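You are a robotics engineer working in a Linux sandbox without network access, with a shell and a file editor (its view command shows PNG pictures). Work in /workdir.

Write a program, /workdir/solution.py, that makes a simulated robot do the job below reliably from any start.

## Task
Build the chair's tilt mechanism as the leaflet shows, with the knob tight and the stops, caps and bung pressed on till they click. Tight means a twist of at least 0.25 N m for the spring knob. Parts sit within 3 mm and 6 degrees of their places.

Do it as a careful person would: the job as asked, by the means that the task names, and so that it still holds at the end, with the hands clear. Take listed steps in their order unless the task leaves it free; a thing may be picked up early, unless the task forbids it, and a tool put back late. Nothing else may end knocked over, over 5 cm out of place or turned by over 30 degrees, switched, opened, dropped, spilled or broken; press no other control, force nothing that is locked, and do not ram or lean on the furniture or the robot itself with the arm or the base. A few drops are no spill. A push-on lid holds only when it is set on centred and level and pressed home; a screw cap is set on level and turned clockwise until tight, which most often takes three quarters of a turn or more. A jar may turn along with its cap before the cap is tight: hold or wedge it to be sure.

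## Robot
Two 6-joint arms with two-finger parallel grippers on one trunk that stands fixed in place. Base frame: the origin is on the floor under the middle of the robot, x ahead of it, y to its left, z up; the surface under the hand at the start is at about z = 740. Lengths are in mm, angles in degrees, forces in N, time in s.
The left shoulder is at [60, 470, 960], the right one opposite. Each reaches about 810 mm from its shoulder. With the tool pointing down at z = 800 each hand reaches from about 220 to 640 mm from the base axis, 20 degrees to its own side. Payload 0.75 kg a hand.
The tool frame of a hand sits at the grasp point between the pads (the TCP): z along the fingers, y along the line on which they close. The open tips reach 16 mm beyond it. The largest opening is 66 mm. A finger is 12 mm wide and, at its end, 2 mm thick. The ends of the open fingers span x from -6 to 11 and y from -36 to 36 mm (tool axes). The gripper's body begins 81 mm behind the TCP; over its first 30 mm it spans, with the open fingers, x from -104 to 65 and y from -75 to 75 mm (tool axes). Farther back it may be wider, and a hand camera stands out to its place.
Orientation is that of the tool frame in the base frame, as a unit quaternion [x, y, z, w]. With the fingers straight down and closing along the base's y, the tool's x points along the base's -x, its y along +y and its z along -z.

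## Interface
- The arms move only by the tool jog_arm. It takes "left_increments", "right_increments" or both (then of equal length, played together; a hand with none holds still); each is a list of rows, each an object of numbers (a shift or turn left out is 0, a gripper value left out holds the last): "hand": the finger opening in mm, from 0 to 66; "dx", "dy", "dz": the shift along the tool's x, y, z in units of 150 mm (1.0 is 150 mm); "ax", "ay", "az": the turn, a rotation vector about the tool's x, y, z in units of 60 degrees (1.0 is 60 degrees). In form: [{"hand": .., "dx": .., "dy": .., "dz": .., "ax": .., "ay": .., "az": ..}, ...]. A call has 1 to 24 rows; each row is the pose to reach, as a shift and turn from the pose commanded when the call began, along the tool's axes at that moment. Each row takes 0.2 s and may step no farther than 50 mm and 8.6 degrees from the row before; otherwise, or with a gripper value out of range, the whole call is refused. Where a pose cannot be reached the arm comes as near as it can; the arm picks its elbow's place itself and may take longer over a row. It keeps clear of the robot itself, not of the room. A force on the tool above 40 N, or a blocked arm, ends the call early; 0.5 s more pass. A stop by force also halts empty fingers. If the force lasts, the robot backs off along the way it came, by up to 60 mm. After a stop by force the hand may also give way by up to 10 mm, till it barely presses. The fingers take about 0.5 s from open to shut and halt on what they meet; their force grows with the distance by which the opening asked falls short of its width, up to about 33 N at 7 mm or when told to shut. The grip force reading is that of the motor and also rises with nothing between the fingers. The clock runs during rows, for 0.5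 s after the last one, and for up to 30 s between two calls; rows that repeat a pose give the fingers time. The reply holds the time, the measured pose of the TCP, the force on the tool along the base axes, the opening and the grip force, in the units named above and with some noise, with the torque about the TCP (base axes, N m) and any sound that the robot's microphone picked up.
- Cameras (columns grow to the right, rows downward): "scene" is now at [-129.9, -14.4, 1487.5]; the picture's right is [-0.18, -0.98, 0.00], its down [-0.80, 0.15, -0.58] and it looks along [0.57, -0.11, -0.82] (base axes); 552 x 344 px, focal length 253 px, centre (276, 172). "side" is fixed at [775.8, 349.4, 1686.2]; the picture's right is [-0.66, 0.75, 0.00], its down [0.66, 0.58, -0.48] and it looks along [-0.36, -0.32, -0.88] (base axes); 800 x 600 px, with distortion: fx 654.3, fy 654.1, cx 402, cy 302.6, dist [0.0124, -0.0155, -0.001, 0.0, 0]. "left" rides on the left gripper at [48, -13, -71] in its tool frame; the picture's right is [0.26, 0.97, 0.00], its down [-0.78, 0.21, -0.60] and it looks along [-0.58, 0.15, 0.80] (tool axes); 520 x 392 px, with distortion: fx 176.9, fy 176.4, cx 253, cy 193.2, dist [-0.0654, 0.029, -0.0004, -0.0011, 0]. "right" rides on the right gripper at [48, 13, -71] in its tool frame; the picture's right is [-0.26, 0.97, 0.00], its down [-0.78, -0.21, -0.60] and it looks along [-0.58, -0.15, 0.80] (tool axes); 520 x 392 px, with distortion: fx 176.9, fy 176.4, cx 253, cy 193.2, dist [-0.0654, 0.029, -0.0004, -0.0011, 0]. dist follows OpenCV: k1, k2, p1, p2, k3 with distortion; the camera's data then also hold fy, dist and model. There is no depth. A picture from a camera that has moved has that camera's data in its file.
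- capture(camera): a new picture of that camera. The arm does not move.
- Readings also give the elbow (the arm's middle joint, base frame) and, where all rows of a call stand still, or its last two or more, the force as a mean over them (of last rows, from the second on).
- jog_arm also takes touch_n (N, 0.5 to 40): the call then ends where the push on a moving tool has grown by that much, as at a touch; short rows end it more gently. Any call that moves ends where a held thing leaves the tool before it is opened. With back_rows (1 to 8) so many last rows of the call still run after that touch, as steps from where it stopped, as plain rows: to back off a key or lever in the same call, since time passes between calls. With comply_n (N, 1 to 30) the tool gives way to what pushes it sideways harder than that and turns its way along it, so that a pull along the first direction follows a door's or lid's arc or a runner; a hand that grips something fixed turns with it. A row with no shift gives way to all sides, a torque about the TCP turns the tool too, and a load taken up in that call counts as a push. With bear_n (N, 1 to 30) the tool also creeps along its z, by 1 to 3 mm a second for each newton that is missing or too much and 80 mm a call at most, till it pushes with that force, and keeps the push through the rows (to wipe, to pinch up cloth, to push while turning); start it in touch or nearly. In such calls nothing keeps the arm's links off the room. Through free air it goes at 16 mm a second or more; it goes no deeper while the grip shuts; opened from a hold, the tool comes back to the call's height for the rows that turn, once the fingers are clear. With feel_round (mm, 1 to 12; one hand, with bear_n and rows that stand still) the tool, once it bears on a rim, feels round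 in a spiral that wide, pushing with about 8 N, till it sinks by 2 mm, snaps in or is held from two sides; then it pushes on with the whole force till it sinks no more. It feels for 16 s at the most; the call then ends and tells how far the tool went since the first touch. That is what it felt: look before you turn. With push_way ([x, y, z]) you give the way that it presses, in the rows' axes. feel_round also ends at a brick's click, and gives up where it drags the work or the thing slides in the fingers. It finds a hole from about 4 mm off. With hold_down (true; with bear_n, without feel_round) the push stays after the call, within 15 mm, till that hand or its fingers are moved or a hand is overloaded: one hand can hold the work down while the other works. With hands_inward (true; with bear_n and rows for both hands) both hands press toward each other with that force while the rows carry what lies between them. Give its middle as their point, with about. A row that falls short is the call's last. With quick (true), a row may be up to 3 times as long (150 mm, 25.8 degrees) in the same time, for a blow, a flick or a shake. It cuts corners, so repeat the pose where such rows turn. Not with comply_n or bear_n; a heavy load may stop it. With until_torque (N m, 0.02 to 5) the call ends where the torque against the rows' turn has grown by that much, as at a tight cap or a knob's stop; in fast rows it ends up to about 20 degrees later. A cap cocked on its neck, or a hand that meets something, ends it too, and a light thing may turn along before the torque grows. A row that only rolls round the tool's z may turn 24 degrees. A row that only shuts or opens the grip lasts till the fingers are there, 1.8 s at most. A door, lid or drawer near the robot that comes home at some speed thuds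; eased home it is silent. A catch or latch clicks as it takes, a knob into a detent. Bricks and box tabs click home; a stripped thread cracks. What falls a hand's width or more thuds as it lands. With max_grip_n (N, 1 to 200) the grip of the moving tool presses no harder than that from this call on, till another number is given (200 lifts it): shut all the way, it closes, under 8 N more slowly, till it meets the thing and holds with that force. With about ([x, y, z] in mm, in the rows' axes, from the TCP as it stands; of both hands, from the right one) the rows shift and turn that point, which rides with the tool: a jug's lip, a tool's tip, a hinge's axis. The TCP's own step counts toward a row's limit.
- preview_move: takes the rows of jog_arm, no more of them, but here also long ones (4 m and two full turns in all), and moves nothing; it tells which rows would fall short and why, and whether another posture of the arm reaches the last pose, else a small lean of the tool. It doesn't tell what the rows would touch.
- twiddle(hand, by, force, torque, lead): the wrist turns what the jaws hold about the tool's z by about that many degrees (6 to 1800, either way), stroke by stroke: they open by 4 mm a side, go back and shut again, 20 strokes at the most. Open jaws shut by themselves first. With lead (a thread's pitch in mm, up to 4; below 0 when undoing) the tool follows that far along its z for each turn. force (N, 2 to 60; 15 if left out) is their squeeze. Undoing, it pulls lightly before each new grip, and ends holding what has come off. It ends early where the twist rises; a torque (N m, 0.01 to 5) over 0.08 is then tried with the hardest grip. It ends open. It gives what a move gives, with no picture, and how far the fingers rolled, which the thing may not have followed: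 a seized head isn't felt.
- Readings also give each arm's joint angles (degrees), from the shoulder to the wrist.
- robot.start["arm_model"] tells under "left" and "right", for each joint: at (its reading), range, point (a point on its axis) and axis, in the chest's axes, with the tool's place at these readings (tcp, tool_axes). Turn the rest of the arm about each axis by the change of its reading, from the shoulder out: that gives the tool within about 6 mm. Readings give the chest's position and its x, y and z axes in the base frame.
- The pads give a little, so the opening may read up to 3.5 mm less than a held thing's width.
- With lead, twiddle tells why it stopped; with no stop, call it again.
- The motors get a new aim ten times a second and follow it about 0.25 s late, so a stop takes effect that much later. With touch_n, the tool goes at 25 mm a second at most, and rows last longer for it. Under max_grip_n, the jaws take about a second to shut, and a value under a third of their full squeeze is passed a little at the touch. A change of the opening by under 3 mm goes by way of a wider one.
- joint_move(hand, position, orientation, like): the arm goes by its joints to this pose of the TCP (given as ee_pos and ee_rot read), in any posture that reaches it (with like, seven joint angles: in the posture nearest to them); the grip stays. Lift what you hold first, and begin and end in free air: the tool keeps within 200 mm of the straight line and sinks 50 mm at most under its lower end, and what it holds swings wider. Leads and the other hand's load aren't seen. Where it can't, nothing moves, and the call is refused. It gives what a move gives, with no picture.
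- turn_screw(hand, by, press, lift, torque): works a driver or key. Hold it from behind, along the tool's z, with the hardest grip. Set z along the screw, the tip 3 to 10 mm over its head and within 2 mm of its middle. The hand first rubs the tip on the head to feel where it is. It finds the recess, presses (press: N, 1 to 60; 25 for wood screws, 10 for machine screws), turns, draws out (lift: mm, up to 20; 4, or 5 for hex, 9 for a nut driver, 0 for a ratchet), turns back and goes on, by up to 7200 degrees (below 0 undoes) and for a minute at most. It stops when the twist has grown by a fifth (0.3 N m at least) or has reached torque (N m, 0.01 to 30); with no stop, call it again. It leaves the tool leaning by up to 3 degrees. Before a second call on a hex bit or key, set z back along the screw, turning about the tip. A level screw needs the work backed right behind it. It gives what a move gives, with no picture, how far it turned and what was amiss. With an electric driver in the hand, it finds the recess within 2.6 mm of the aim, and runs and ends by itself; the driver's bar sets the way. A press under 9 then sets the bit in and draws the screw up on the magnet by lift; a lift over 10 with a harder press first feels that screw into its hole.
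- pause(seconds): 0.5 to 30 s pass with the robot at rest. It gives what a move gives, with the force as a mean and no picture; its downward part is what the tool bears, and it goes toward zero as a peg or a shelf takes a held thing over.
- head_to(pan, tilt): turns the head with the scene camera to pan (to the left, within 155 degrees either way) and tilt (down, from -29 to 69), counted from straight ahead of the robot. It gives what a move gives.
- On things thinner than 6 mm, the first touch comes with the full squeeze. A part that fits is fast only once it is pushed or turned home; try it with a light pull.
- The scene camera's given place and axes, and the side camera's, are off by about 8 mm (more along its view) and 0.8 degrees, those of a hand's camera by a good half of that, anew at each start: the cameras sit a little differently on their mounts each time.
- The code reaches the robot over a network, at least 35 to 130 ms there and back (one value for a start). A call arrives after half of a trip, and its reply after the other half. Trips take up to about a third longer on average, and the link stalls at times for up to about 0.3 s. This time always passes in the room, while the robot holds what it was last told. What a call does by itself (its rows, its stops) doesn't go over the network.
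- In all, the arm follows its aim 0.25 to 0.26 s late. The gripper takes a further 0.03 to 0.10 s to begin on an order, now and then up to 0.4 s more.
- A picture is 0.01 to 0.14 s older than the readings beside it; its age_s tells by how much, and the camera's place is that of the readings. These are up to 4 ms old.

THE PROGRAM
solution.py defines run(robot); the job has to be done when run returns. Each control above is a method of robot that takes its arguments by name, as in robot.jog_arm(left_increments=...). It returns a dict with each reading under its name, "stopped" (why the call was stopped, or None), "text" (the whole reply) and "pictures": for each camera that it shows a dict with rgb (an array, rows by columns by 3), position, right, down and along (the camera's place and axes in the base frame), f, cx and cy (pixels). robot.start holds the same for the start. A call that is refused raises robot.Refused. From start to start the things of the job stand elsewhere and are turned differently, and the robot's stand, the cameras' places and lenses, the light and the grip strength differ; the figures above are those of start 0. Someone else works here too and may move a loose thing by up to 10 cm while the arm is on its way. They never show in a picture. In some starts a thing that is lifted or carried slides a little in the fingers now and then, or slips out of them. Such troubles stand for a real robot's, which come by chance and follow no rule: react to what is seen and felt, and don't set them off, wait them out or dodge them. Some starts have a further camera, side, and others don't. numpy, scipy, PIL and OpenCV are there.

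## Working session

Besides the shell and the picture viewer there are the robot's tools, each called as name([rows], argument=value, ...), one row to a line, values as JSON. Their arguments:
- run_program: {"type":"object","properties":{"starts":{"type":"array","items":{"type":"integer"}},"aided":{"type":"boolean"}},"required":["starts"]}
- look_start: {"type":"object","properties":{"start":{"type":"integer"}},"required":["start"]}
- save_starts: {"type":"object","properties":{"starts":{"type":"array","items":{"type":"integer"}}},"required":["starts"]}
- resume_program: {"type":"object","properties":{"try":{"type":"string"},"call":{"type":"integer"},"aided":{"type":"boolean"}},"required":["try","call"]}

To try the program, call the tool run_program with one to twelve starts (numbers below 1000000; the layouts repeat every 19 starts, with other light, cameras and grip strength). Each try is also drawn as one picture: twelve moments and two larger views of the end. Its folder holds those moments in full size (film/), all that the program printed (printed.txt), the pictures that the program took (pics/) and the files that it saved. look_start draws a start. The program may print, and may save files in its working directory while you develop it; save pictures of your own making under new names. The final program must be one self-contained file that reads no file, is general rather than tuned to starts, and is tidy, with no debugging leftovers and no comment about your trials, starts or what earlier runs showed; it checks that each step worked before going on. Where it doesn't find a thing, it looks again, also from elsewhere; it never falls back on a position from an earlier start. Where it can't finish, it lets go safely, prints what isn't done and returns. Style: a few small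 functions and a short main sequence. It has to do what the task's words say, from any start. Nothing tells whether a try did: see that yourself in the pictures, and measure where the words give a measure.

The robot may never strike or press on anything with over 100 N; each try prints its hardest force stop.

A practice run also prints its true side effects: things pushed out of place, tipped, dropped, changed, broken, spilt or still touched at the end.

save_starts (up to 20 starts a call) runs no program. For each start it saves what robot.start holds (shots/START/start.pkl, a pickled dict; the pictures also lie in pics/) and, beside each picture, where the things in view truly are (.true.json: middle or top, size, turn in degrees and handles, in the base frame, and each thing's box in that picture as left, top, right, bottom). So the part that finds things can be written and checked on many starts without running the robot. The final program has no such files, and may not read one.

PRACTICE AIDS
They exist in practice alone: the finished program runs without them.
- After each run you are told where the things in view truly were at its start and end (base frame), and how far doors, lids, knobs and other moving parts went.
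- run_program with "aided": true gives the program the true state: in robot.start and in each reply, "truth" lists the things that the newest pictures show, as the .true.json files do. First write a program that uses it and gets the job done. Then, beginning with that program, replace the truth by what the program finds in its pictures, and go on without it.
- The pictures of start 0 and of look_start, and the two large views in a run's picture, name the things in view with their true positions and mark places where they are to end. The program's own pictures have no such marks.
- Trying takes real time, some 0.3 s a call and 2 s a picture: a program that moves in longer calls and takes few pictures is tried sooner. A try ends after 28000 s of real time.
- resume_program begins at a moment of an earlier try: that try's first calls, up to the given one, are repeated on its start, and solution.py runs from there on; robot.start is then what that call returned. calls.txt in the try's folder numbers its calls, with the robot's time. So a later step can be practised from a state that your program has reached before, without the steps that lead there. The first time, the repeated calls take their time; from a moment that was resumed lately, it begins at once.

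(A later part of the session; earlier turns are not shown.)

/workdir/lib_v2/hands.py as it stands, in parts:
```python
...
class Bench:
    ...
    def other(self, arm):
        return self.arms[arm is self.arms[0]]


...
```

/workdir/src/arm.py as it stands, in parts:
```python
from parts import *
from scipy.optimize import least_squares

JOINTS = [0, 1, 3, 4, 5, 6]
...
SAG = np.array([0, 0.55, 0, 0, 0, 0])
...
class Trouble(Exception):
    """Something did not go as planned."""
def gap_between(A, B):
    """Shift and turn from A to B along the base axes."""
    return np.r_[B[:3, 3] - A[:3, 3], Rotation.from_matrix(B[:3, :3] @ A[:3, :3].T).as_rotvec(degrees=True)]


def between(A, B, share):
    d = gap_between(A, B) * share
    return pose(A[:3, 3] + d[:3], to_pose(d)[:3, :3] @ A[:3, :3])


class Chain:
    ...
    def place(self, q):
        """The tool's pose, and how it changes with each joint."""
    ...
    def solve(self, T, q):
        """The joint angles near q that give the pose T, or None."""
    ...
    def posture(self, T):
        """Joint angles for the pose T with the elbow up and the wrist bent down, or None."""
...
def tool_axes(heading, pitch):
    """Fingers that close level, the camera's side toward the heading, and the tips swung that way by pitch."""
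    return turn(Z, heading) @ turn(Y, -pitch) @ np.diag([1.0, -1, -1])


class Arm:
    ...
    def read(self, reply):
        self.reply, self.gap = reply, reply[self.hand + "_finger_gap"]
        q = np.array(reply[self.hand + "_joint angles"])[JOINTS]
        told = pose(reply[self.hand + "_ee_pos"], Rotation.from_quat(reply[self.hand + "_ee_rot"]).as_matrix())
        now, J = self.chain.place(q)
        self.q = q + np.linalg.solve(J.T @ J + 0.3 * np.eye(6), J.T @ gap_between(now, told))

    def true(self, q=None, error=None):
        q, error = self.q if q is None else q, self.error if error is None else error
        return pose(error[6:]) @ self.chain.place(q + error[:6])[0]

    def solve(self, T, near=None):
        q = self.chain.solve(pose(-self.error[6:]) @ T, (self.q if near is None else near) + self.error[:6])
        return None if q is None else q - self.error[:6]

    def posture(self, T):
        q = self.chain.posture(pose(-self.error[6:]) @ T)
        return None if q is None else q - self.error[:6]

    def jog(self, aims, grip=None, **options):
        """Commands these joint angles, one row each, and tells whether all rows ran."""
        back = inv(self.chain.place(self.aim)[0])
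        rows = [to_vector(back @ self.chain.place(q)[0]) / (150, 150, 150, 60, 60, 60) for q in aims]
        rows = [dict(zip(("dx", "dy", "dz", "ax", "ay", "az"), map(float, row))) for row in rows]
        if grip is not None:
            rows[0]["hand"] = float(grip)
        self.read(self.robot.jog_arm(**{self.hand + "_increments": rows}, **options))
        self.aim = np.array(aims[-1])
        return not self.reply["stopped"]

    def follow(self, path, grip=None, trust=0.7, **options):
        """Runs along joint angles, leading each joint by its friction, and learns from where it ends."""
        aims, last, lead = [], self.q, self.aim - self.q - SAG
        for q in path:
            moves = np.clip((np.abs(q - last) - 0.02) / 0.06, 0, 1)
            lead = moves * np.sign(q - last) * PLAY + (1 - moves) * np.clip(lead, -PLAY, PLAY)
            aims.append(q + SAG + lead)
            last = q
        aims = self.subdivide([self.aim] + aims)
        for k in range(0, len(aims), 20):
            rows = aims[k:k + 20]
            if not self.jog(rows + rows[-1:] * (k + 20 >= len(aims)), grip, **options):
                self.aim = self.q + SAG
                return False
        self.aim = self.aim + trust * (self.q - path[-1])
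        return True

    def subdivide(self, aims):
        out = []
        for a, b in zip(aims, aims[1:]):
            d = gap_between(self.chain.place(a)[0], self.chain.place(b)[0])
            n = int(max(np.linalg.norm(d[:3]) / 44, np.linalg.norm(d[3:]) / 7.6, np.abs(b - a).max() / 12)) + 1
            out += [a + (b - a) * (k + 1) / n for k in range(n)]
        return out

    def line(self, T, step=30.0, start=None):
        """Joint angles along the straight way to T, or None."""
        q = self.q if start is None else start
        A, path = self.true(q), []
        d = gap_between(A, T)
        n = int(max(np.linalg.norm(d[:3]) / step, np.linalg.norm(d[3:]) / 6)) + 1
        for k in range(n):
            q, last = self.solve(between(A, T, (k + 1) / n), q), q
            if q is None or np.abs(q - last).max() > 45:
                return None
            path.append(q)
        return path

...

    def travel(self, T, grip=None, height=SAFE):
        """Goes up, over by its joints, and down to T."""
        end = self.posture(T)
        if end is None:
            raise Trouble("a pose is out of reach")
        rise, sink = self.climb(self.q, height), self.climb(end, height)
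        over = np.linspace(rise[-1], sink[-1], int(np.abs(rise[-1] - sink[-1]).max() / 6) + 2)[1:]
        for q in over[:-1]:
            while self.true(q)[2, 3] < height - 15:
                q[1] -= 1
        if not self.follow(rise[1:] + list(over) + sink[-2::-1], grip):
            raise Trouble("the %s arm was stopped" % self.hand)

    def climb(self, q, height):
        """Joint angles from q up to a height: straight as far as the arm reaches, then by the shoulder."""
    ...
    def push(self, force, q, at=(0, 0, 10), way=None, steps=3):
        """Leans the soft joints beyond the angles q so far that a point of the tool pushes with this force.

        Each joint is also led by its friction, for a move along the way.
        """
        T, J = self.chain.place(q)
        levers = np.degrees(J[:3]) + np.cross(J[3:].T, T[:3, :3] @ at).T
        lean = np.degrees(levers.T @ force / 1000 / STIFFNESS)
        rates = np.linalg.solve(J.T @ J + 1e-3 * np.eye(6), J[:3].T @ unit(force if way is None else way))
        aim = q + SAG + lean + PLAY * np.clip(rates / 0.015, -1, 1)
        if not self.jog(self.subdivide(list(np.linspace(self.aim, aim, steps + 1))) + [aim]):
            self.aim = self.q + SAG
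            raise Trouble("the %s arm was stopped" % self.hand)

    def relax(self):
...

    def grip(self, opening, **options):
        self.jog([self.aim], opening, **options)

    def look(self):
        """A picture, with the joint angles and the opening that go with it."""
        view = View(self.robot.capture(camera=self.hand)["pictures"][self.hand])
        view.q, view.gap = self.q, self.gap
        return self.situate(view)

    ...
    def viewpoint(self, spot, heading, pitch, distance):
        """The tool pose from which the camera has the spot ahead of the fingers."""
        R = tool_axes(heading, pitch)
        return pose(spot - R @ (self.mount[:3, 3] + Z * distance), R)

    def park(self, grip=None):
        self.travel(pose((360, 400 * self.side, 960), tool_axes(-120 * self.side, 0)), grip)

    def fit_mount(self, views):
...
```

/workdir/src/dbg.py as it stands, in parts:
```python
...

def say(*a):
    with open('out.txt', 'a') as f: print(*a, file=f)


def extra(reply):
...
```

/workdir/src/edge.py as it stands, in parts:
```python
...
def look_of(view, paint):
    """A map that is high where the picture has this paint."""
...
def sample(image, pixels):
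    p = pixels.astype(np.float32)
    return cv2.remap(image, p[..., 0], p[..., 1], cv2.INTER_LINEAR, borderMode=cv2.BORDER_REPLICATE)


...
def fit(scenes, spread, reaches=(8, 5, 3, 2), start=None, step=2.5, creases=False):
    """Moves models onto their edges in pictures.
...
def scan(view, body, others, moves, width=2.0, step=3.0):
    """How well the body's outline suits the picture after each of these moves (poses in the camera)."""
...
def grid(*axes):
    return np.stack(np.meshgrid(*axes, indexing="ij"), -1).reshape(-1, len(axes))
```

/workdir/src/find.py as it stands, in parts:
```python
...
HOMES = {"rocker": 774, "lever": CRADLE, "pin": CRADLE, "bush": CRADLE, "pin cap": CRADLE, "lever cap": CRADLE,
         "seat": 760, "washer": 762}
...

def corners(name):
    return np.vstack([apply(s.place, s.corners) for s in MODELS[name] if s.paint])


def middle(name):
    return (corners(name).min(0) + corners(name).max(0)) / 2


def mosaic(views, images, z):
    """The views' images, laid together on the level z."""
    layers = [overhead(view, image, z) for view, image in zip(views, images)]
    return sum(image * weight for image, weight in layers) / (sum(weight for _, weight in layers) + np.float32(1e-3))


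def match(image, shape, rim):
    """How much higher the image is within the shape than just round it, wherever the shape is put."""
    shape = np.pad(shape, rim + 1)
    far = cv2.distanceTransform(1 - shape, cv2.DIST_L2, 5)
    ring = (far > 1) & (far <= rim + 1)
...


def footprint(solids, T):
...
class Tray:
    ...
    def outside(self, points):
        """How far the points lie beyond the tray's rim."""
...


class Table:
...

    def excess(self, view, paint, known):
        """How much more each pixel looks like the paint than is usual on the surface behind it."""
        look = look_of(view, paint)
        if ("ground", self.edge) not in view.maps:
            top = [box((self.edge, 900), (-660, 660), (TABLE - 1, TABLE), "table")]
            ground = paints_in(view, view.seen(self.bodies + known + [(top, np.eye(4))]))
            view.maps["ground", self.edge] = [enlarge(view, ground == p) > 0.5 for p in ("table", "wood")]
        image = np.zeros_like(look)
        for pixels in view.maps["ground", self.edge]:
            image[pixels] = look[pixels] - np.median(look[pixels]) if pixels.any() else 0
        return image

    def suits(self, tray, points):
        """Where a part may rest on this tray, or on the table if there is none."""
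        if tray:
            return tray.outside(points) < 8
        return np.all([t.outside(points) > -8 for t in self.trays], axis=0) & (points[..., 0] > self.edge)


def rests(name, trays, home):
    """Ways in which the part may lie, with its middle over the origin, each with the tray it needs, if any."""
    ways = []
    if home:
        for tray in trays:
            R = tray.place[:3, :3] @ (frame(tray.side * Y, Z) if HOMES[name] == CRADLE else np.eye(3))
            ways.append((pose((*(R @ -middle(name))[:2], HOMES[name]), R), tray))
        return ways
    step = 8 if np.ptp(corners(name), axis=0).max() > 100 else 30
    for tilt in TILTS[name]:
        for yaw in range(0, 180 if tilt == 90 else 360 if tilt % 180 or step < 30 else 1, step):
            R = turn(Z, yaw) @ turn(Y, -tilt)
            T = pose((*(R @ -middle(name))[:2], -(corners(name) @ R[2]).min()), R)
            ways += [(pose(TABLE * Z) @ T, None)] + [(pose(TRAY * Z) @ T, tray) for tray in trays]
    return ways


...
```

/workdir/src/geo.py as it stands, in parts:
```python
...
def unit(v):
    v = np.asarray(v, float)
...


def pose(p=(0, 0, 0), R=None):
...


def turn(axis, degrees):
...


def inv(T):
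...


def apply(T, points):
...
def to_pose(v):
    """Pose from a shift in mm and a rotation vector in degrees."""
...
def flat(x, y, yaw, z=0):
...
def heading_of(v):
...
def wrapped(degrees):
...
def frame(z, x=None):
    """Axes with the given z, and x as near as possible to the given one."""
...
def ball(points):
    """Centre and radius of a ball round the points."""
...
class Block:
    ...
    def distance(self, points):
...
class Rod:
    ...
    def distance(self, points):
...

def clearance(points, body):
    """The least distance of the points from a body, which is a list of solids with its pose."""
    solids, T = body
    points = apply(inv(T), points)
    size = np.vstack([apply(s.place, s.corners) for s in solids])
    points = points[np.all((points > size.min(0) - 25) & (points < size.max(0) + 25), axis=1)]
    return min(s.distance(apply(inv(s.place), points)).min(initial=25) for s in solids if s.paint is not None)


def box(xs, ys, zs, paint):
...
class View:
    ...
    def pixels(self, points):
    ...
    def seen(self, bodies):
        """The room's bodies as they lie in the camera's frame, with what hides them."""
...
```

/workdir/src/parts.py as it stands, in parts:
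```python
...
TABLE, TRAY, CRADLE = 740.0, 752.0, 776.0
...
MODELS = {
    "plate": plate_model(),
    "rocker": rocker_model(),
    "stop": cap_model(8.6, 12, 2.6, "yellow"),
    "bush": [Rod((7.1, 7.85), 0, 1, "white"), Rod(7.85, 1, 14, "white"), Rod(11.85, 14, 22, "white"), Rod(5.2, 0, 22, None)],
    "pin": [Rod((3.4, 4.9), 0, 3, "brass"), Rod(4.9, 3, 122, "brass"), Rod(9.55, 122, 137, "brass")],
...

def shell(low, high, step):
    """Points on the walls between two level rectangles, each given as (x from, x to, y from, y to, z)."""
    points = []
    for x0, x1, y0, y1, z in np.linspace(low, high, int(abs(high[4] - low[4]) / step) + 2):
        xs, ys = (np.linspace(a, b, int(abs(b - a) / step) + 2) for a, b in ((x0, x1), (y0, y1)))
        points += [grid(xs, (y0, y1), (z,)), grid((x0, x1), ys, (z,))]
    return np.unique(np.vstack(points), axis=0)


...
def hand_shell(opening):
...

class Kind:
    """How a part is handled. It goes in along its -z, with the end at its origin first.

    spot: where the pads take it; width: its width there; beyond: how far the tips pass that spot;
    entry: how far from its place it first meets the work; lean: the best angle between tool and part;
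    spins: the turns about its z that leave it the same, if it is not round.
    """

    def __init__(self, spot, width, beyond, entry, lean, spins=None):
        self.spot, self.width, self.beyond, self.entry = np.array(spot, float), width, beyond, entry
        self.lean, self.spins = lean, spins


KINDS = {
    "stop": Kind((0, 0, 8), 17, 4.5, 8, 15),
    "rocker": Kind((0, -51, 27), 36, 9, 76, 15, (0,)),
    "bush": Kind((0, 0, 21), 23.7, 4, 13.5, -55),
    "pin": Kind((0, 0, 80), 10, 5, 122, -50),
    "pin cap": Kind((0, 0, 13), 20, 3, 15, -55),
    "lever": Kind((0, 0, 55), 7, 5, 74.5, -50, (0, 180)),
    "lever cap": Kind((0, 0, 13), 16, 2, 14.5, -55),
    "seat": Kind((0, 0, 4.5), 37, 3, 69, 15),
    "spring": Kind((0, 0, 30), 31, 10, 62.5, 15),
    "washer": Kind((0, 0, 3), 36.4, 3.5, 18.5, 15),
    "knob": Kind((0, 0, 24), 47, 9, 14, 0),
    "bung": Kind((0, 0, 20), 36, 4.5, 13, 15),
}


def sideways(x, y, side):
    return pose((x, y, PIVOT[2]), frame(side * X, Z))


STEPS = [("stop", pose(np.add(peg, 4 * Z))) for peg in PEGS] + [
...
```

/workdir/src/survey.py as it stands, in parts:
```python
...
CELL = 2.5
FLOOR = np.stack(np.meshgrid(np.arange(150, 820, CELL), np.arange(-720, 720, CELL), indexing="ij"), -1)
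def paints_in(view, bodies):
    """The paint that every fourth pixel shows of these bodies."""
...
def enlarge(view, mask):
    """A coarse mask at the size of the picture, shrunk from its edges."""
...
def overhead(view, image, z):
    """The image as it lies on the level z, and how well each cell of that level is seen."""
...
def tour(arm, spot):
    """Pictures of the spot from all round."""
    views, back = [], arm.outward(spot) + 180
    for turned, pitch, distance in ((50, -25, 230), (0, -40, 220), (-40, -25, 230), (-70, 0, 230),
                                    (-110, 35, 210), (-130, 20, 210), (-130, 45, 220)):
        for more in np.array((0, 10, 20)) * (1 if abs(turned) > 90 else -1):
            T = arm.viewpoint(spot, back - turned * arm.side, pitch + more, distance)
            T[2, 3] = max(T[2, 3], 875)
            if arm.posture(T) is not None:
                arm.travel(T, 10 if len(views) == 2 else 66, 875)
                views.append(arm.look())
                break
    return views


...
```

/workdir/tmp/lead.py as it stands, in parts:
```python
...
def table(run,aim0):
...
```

```bash
cd /workdir; python - <<'E'
def sub(f,a,b):
    s=open(f).read(); assert a in s,(f,a); open(f,'w').write(s.replace(a,b))
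# arm
sub('src/arm.py','''        self.aim = np.array(aims[-1])
        return not self.reply["stopped"]
''','''        self.aim = self.q + SAG if self.reply["stopped"] else np.array(aims[-1])
        if self.reply["stopped"] and not (options and "torque" in self.reply["stopped"]):
            raise Trouble("the %s arm was stopped: %s" % (self.hand, self.reply["stopped"]))
        return not self.reply["stopped"]
''')
sub('src/arm.py','"""Commands these joint angles, one row each, and tells whether all rows ran."""','"""Commands these joint angles, one row each; tells whether they ran through without a stop on torque."""')
sub('src/arm.py','''    def follow(self, path, grip=None, trust=0.7, **options):''','''    def follow(self, path, grip=None, trust=0.7):''')
sub('src/arm.py','''            if not self.jog(rows + rows[-1:] * (k + 20 >= len(aims)), grip, **options):
                self.aim = self.q + SAG
                return False
        self.aim = self.aim + trust * (self.q - path[-1])
        return True
''','''            self.jog(rows + rows[-1:] * (k + 20 >= len(aims)), grip)
        self.aim = self.aim + trust * (self.q - path[-1])
''')
sub('src/arm.py','''    def solve(self, T, near=None):
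        q = self.chain.solve(pose(-self.error[6:]) @ T, (self.q if near is None else near) + self.error[:6])
        return None if q is None else q - self.error[:6]
''','''    def solve(self, T, near):
        q = self.chain.solve(pose(-self.error[6:]) @ T, near + self.error[:6])
        return None if q is None else q - self.error[:6]

    def reach(self, T):
        q = self.solve(T, self.q)
        if q is None:
            raise Trouble("a pose is out of reach")
        return q
''')
s=open('src/arm.py').read()
a,b=s.index('    def line(self'),s.index('    def travel(self')
s=s[:a]+'''    def line(self, T, step):
        """Joint angles along the straight way to T, as far as the arm can go, and whether that is all the way."""
        path, A = [self.q], self.true()
        d = gap_between(A, T)
        n = int(max(np.linalg.norm(d[:3]) / step, np.linalg.norm(d[3:]) / 6)) + 1
        for k in range(n):
            q = self.solve(between(A, T, (k + 1) / n), path[-1])
            if q is None or np.abs(q - path[-1]).max() > 45:
                break
            path.append(q)
        return path, len(path) > n

    def move(self, T, grip=None, within=None, step=30.0, trust=0.7):
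        """Goes straight to T, and corrects until it is within so many mm."""
        for _ in range(5):
            path, whole = self.line(T, step)
            if not whole:
                raise Trouble("a pose is out of reach")
            self.follow(path[1:], grip, trust)
            if within is None or np.linalg.norm(gap_between(self.true(), T) * (1, 1, 1, 0.5, 0.5, 0.5)) < within:
                break

    def retreat(self, shift):
        """Goes off by this shift, and upward where the arm cannot."""
        T = pose(shift) @ self.true()
        path = self.line(T, 10)[0]
        self.follow(path + self.climb(path[-1], T[2, 3])[1:])

    def land(self, T, way, at=(0, 0, 0), first=()):
        """Comes up to T along the way, each joint from one side, till this point of the tool lands well."""
        q = self.reach(T)
        back = self.reach(pose(-4 * way) @ T) - q
        back = np.sign(back) * np.maximum(np.abs(back), 0.3)
        for _ in range(4):
            self.follow([*first, q + back, q + back, q + back / 2, q])
            miss, first = apply(self.true(), at) - apply(T, at), ()
            say('  land', miss)
            if np.linalg.norm(miss - way * (miss @ way) / 2) < 1:
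                break

    def roll(self, by, step, **options):
        """Turns the last joint alone."""
        shares = np.linspace(0, by, int(abs(by) / step) + 2)[1:]
        return self.jog([self.aim + (0, 0, 0, 0, 0, share) for share in shares], **options)

'''+s[b:]
open('src/arm.py','w').write(s)
sub('src/arm.py','''        if not self.follow(rise[1:] + list(over) + sink[-2::-1], grip):
            raise Trouble("the %s arm was stopped" % self.hand)
''','''        self.follow(rise[1:] + list(over) + sink[-2::-1], grip)
''')
sub('src/arm.py','''        if not self.jog(self.subdivide(list(np.linspace(self.aim, aim, steps + 1))) + [aim]):
            self.aim = self.q + SAG
            raise Trouble("the %s arm was stopped" % self.hand)
''','''        self.jog(self.subdivide(list(np.linspace(self.aim, aim, steps + 1))) + [aim])
''')
sub('src/arm.py','''    def grip(self, opening, **options):
        self.jog([self.aim], opening, **options)''','''    def grip(self, opening):
        self.jog([self.aim], opening)''')
sub('src/arm.py','''        self.travel(pose((360, 400 * self.side, 960), tool_axes(-120 * self.side, 0)), grip)
''','''        T = pose((360, 400 * self.side, 960), tool_axes(-120 * self.side, 0))
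        if grip is not None or np.linalg.norm(gap_between(T, self.true())) > 30:
            self.travel(T, grip)
''')
sub('src/arm.py','from parts import *','from parts import *\ndef say(*a): #dbg\n    with open("out.txt", "a") as f: print(*a, file=f) #dbg')
sub('src/dbg.py','''def say(*a):
    with open('out.txt', 'a') as f: print(*a, file=f)

''','')
# survey: tour poses that are pulled toward the shoulder when out of reach
sub('src/survey.py','''        for more in np.array((0, 10, 20)) * (1 if abs(turned) > 90 else -1):
            T = arm.viewpoint(spot, back - turned * arm.side, pitch + more, distance)
            T[2, 3] = max(T[2, 3], 875)
''','''        for more, nearer in ((0, 0), (10, 0), (20, 0), (20, 40), (20, 80), (20, 120)):
            at = spot + nearer * turn(Z, back) @ X
            T = arm.viewpoint(at, back - turned * arm.side, pitch + (more if abs(turned) > 90 else -more), distance)
            T[2, 3] = max(T[2, 3], 875)
''')
# parts
s=open('src/parts.py').read()
a,b=s.index('class Kind:'),s.index('def sideways')
s=s[:a]+'''class Kind:
    """How a part is handled. It goes in along its -z, with the end at its origin first.

    spot: where the pads take it; width: its width there; beyond: how far the tips pass that spot;
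    entry: how far from its place it first meets the work; force: the hardest push that it may need;
    leans: the angles between tool and part for fitting it, the best one first; tilts: how it can rest;
    support: what the other hand does meanwhile; spins: the turns about its z that leave it the same, if it is
    not round; stage: how far from its place a rod is taken anew, and where; bore: the radius of a blind hole.
    """

    def __init__(self, spot, width, beyond, entry, force, leans, tilts, support=None, spins=None, stage=None, bore=0):
        self.spot, self.width, self.beyond, self.entry, self.force = np.array(spot, float), width, beyond, entry, force
        self.leans, self.tilts, self.support, self.spins, self.stage, self.bore = leans, tilts, support, spins, stage, bore


DOWN, LEVEL = (15, 0, 5, 10, 20, 25, 30, 35), (-55, -45, -50, -60, -65)
KINDS = {
    "stop": Kind((0, 0, 8), 17, 4.5, 8, 20, DOWN, (0, 90), bore=2.6),
    "rocker": Kind((0, -51, 27), 36, 9, 76, 8, DOWN, (0,), spins=(0,)),
    "bush": Kind((0, 0, 21), 23.7, 4, 13.5, 8, LEVEL, (0, 82, 180), "brace"),
    "pin": Kind((0, 0, 80), 10, 5, 122, 8, (-50, *LEVEL), (88,), "back", stage=(54, 132)),
    "pin cap": Kind((0, 0, 13), 20, 3, 15, 18, LEVEL, (0, 90), "back", bore=5.2),
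    "lever": Kind((0, 0, 55), 7, 5, 74.5, 8, (-50, *LEVEL), (89,), "brace", spins=(0, 180), stage=(32, 90)),
    "lever cap": Kind((0, 0, 13), 16, 2, 14.5, 18, LEVEL, (0, 90), "back", bore=3.8),
    "seat": Kind((0, 0, 4.5), 37, 3, 69, 6, DOWN, (0, 180)),
    "spring": Kind((0, 0, 30), 31, 10, 62.5, 6, DOWN, (0, 90)),
    "washer": Kind((0, 0, 3), 36.4, 3.5, 18.5, 6, DOWN, (0,)),
    "knob": Kind((0, 0, 24), 47, 9, 14, 4, (0,), (0, 89, 180)),
    "bung": Kind((0, 0, 20), 36, 4.5, 13, 20, DOWN, (0, 65, 180)),
}


'''+s[b:]
s=s.replace('''def shell(low''','''def corners(name):
    return np.vstack([apply(s.place, s.corners) for s in MODELS[name] if s.paint])


def middle(name):
    return (corners(name).min(0) + corners(name).max(0)) / 2


def shell(low''')
open('src/parts.py','w').write(s)
sub('src/geo.py','''    size = np.vstack([apply(s.place, s.corners) for s in solids])
    points = points[np.all((points > size.min(0) - 25) & (points < size.max(0) + 25), axis=1)]
    return min(s.distance(apply(inv(s.place), points)).min(initial=25) for s in solids if s.paint is not None)
''','''    near = [(s, ((points - s.ball[:3]) ** 2).sum(1) < (s.ball[3] + limit) ** 2) for s in solids if s.paint is not None]
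    return min([limit] + [s.distance(apply(inv(s.place), points[some])).min() for s, some in near if some.any()])
''')
sub('src/geo.py','''def clearance(points, body):
    """The least distance of the points from a body, which is a list of solids with its pose."""''','''def clearance(points, body, limit=25):
    """The least distance, up to a limit, of the points from a body, which is a list of solids with its pose."""''')
# find
s=open('src/find.py').read()
a,b=s.index('TILTS ='),s.index('def mosaic')
s=s[:a].rstrip('\n')+'\n\n\n'+s[b:]
a,b=s.index('    def excess'),s.index('    def suits')
s=s[:a]+'''    def excess(self, view, paint, known):
        """How much more each pixel looks like the paint than is usual on the surface behind it."""
        if ("ground", self.edge) not in view.maps:
            top = [box((self.edge, 900), (-660, 660), (TABLE - 1, TABLE), "table")]
            ground = paints_in(view, view.seen(self.bodies + known + [(top, np.eye(4))]))
            grounds = ("table", "wood", "dark")
            view.maps["ground", self.edge] = ([enlarge(view, ground != p) < 0.5 for p in grounds],
                                              enlarge(view, np.isin(ground, grounds)) > 0.5)
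        look, (surfaces, shown) = look_of(view, paint), view.maps["ground", self.edge]
        usual = np.max([np.where(pixels, np.median(look[pixels]) if pixels.any() else 0, -9) for pixels in surfaces], axis=0)
        return np.where(shown, look - usual, 0).astype(np.float32)

'''+s[b:]
a=s.index('def rests(')
s=s[:a]+'''def resting(name, tilt, yaw):
    """The part's pose on the level zero with its middle over the origin; when it lies, it points along the yaw."""
    R = turn(Z, yaw) @ turn(Y, -tilt)
    return pose((*(R @ -middle(name))[:2], -(corners(name) @ R[2]).min()), R)


def homes(name, trays):
    """The ways in which the part may lie on its stand, each with its tray."""
    turns = [tray.place[:3, :3] @ (frame(tray.side * Y, Z) if HOMES[name] == CRADLE else np.eye(3)) for tray in trays]
    return [(pose((*(R @ -middle(name))[:2], HOMES[name]), R), tray) for R, tray in zip(turns, trays)]


def rests(name, trays):
    """The ways in which the part may lie about, each with the tray that it needs, if any."""
    step = 8 if np.ptp(corners(name), axis=0).max() > 100 else 30
    return [(pose((TRAY if tray else TABLE) * Z) @ resting(name, tilt, yaw), tray) for tilt in KINDS[name].tilts
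            for yaw in range(0, 180 if tilt == 90 else 360 if tilt % 180 or step < 30 else 1, step) for tray in (None, *trays)]


def likely_spots(name, views, ways, table, taken, count):
    """The spots at which the pictures look most like the part."""
    best, maps = np.zeros(FLOOR.shape[:2]), {}
    for way in ways:
        z, score = 6 * round(apply(way[0], middle(name))[2] / 6), 0
        for paint in {s.paint for s in MODELS[name]} - {None}:
            if (paint, z) not in maps:
                maps[paint, z] = mosaic(views, [table.excess(view, paint, taken[:1]) for view in views], z)
            score = score + match(maps[paint, z], footprint([s for s in MODELS[name] if s.paint == paint], way[0]), 3)
        best = np.maximum(best, score * table.suits(way[1], FLOOR))
    spots = []
    while len(spots) < count and best.max() > 0.03:
        spot = FLOOR.reshape(-1, 2)[best.argmax()]
        best[np.linalg.norm(FLOOR - spot, axis=2) < 22] = 0
        if all(clearance(np.c_[np.tile(spot, (7, 1)), np.linspace(748, 784, 7)], body) > 2 for body in taken):
            spots.append(spot)
    return spots


def best_views(views, point, count):
    """The views that have the point nearest and in the clear."""
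    cell = tuple(np.clip(np.round((point[:2] - FLOOR[0, 0]) / CELL), 0, np.subtract(FLOOR.shape[:2], 1)).astype(int))
    weights = [overhead(view, view.rgb[:1, :1], 6 * round(point[2] / 6))[1][cell] for view in views]
    return [views[k] for k in np.argsort(weights)[::-1][:count] if weights[k] > 0.15 * max(weights)]


def likeness(name, place, views, bodies, moves=np.eye(4)[None], width=1.5):
    """How much the pictures look like the part at this place, after each of these moves in the room."""
    return np.mean([scan(v, (MODELS[name], inv(v.place) @ place), v.seen(bodies), inv(v.place) @ moves @ place, width, 2.5)
                    for v in views], axis=0)


def shifts(reach, step=1.5):
    return np.array([pose((x, y, 0)) for x, y in grid(*[np.arange(-reach, reach + 0.1, step)] * 2)])


def adjust(name, guess, views, bodies, spread, about=None, reaches=(6, 4, 3, 2)):
    """The part's pose from a guess whose spread is given along the axes of the pose 'about'."""
    about = pose(apply(guess, middle(name))) if about is None else about

    def where(x):
        return about @ to_pose(x) @ inv(about) @ guess

    scenes = [(v, MODELS[name], lambda x, v=v: inv(v.place) @ where(x), lambda x, o=v.seen(bodies): o) for v in views]
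    x, _, counts = fit(scenes, spread, reaches, None, 1.5, name == "rocker")
    adjust.last = x, np.sum(counts, axis=0) #dbg
    return where(x)


def identify(name, spot, views, ways, table, bodies, reach):
    """How much the pictures look like the part near the spot, and how it lies there."""
    ways = [pose((*spot, 0)) @ way[0] for way in ways if table.suits(way[1], spot)]
    views = best_views(views, apply(ways[0], middle(name)), 3) if ways else []
    if not views:
        return 0, None
    moves = shifts(reach)
    scores = [likeness(name, T, views, bodies, moves, 2) for T in ways]
    found = [moves[scores[k].argmax()] @ ways[k] for k in np.argsort(np.max(scores, axis=1))[::-1][:3]]
    sway = 12 if min(abs(tray.outside(spot)) for tray in table.trays) < KINDS[name].width / 2 + 5 else 2
    found = [adjust(name, T, views, bodies, (4, 4, 3, sway, sway, 8), reaches=(5, 4, 3, 2, 2)) for T in found]
    return max(((likeness(name, T, views, bodies)[0] + 0.03 * (T[2, 2] > 0.95), T) for T in found), key=lambda f: f[0])


def detect(name, views, ways, table, taken, count):
    """The likeliest poses of the part in the pictures, best first."""
    spots = likely_spots(name, views, ways, table, taken, count)
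    found = [identify(name, spot, views, ways, table, table.bodies + taken, 7.5) for spot in spots]
    say('detect', name, *['%.2f(%d %d)' % (s, *T[:2, 3]) for s, T in found if s])
    return [T for score, T in sorted(found, key=lambda f: -f[0]) if score > 0.3]


def bore_seen(name, place, views):
    """Above zero if the pictures show the part's blind hole at the end where it should be and not at the other."""
    size, total = corners(name).max(0), 0
    disc = np.array([(x, y, 0) for x, y in grid(*[np.linspace(-0.7, 0.7, 15) * size[0]] * 2) if np.hypot(x, y) < 0.7 * size[0]])
    for view in views:
        T = inv(view.place) @ place
        for sign, points in ((1, disc), (-1, disc + size[2] * Z)):
            dark = sample(look_of(view, "dark"), view.pixels(apply(T, points))[None])[0]
            inner = np.linalg.norm(disc, axis=1) < 0.45 * size[0]
            facing = sign * unit(apply(T, points.mean(0))) @ T[:3, 2]
            total += sign * max(facing - 0.15, 0) * (dark[inner].max() - np.percentile(dark, 30) - 0.25)
    return total
'''
open('src/find.py','w').write(s)
E
cat > src/plan.py <<'E'
from find import *

GROUND = ([box((0, 1200), (-900, 900), (TABLE - 30, TABLE), "")], np.eye(4))


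class Part:
    """A part with its pose, if it was found; sure tells whether that pose can be gone by."""

    def __init__(self, name, place, sure=False):
        self.name, self.kind, self.place, self.sure = name, KINDS[name], place, sure

    def middle(self):
        return apply(self.place, middle(self.name))


class Plan:
    """An arm, its grasp in the part's frame, and the pose that it brings the part to."""

    def __init__(self, cost, arm, grasp, goal):
        self.cost, self.arm, self.grasp, self.goal = cost, arm, grasp, goal


def grasp(name, spin, lean, short=0):
    """The tool's pose in the part's frame. The knob is held on the wrist's axis, the others between the tips."""
    kind = KINDS[name]
    return pose(kind.spot, tool_axes(spin, lean)) @ pose((0 if name == "knob" else -3.3, 0, kind.beyond - 16 - short))


def strain(arm, T):
    """How awkward a pose is for the arm; infinite if it is out of reach."""
    q = arm.posture(T)
    if q is None:
        return np.inf
    return np.sum(np.maximum((30 - q[4], abs(q[3]) - 70, abs(q[5]) - 150, 50 - q[2], q[1] - 56), 0) / (12, 30, 12, 10, 2))


def crowding(T, opening, bodies):
    """How near the hand comes to the bodies; infinite if it meets one."""
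    points = apply(T, hand_shell(opening))
    gaps = np.array([clearance(points, body) for body in bodies])
    return np.inf if gaps.min() < -0.5 else np.sum(6 * np.exp(-gaps / 3.5))


def ways_to_hold(arm, name, place, opening, bodies, clear_of, leans):
    """For each (spin, lean) with which the arm can hold the part there and get clear: its cost, and how short it must be."""
    kind, ways = KINDS[name], {}
    bodies = [b for b in bodies if clearance(apply(place, kind.spot)[None], b, 190) < 190]
    first = 0 if kind.spins or abs(place[2, 2]) > 0.999 else heading_of(place[2])
    for spin in (0, 180) if kind.spins else first + np.arange(0, 360, 15):
        for lean in leans:
            T = place @ grasp(name, spin, lean)
            cost = 8 * abs(T[2, 1]) + strain(arm, T) if T[2, 2] < -0.55 and abs(T[2, 1]) < 0.55 else np.inf
            cost += strain(arm, clear_of(T)) if cost < np.inf else 0
            for short in np.arange(0, kind.beyond, 2) if cost < np.inf else ():
                crowd = crowding(T @ pose(-short * Z), opening, bodies)
                if crowd < np.inf:
                    ways[spin, lean] = cost + crowd + short, short
                    break
    return ways


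def pairings(arm, part, goal, rise, bodies, leans, slack):
    """All ways to take the part and have it at the goal, where it may be askew by the slack."""
    kind = part.kind
    puts = ways_to_hold(arm, part.name, goal, kind.width + 8, bodies, lambda T: pose(rise) @ T, leans)
    picks = ways_to_hold(arm, part.name, part.place, min(kind.width + 12, 66), bodies, lambda T: T @ pose(-60 * Z),
                         {wrapped(lean + more) for _, lean in puts for more in range(-slack, slack + 1, 5)})
    return [(a + b + abs(wrapped(lean - leans2)) / 8, spin, lean, max(short, short2), spin2, leans2)
            for (spin, lean), (a, short) in picks.items() for (spin2, leans2), (b, short2) in puts.items()
            if abs(wrapped(lean - leans2)) <= slack and (not kind.spins or (spin2 - spin) % 360 in kind.spins)]


def plan_fitting(arm, part, goal, bodies):
    """The best way to take the part and fit it with this arm, or None."""
    kind = part.kind
    out = kind.stage[0] if kind.stage else 0
    ways = pairings(arm, part, goal @ pose(out * Z), (kind.entry + 12 - out) * goal[:3, 2], bodies, set(kind.leans), 0)
    if not ways:
        return None
    cost, spin, lean, short, spin2, _ = min((way[0] + abs(way[2] - kind.leans[0]) / 12, *way[1:]) for way in ways)
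    return Plan(cost, arm, grasp(part.name, spin, lean, short), goal @ flat(0, 0, spin2 - spin))


def plan_laying(arm, part, rest, bodies):
    """The best way to take the part and let it come to this rest, or None."""
    ways = pairings(arm, part, rest, 45 * Z, bodies, range(-180, 180, 10), 20)
    if not ways:
        return None
    cost, spin, lean, short, spin2, lean2 = min(ways)
    G, points = grasp(part.name, spin, lean, short), corners(part.name)
    goal = rest @ grasp(part.name, spin2, lean2, short) @ inv(G)
    return Plan(cost, arm, G, pose((apply(rest, points)[:, 2].min() - apply(goal, points)[:, 2].min()) * Z) @ goal)


def fingertip_pose(point, heading, pitch):
    return pose(point, tool_axes(heading, pitch)) @ pose((-3.3, 0, -16))
E
sed -i 's/leans2/lean2/g' src/plan.py
```

```text
(no output)
```

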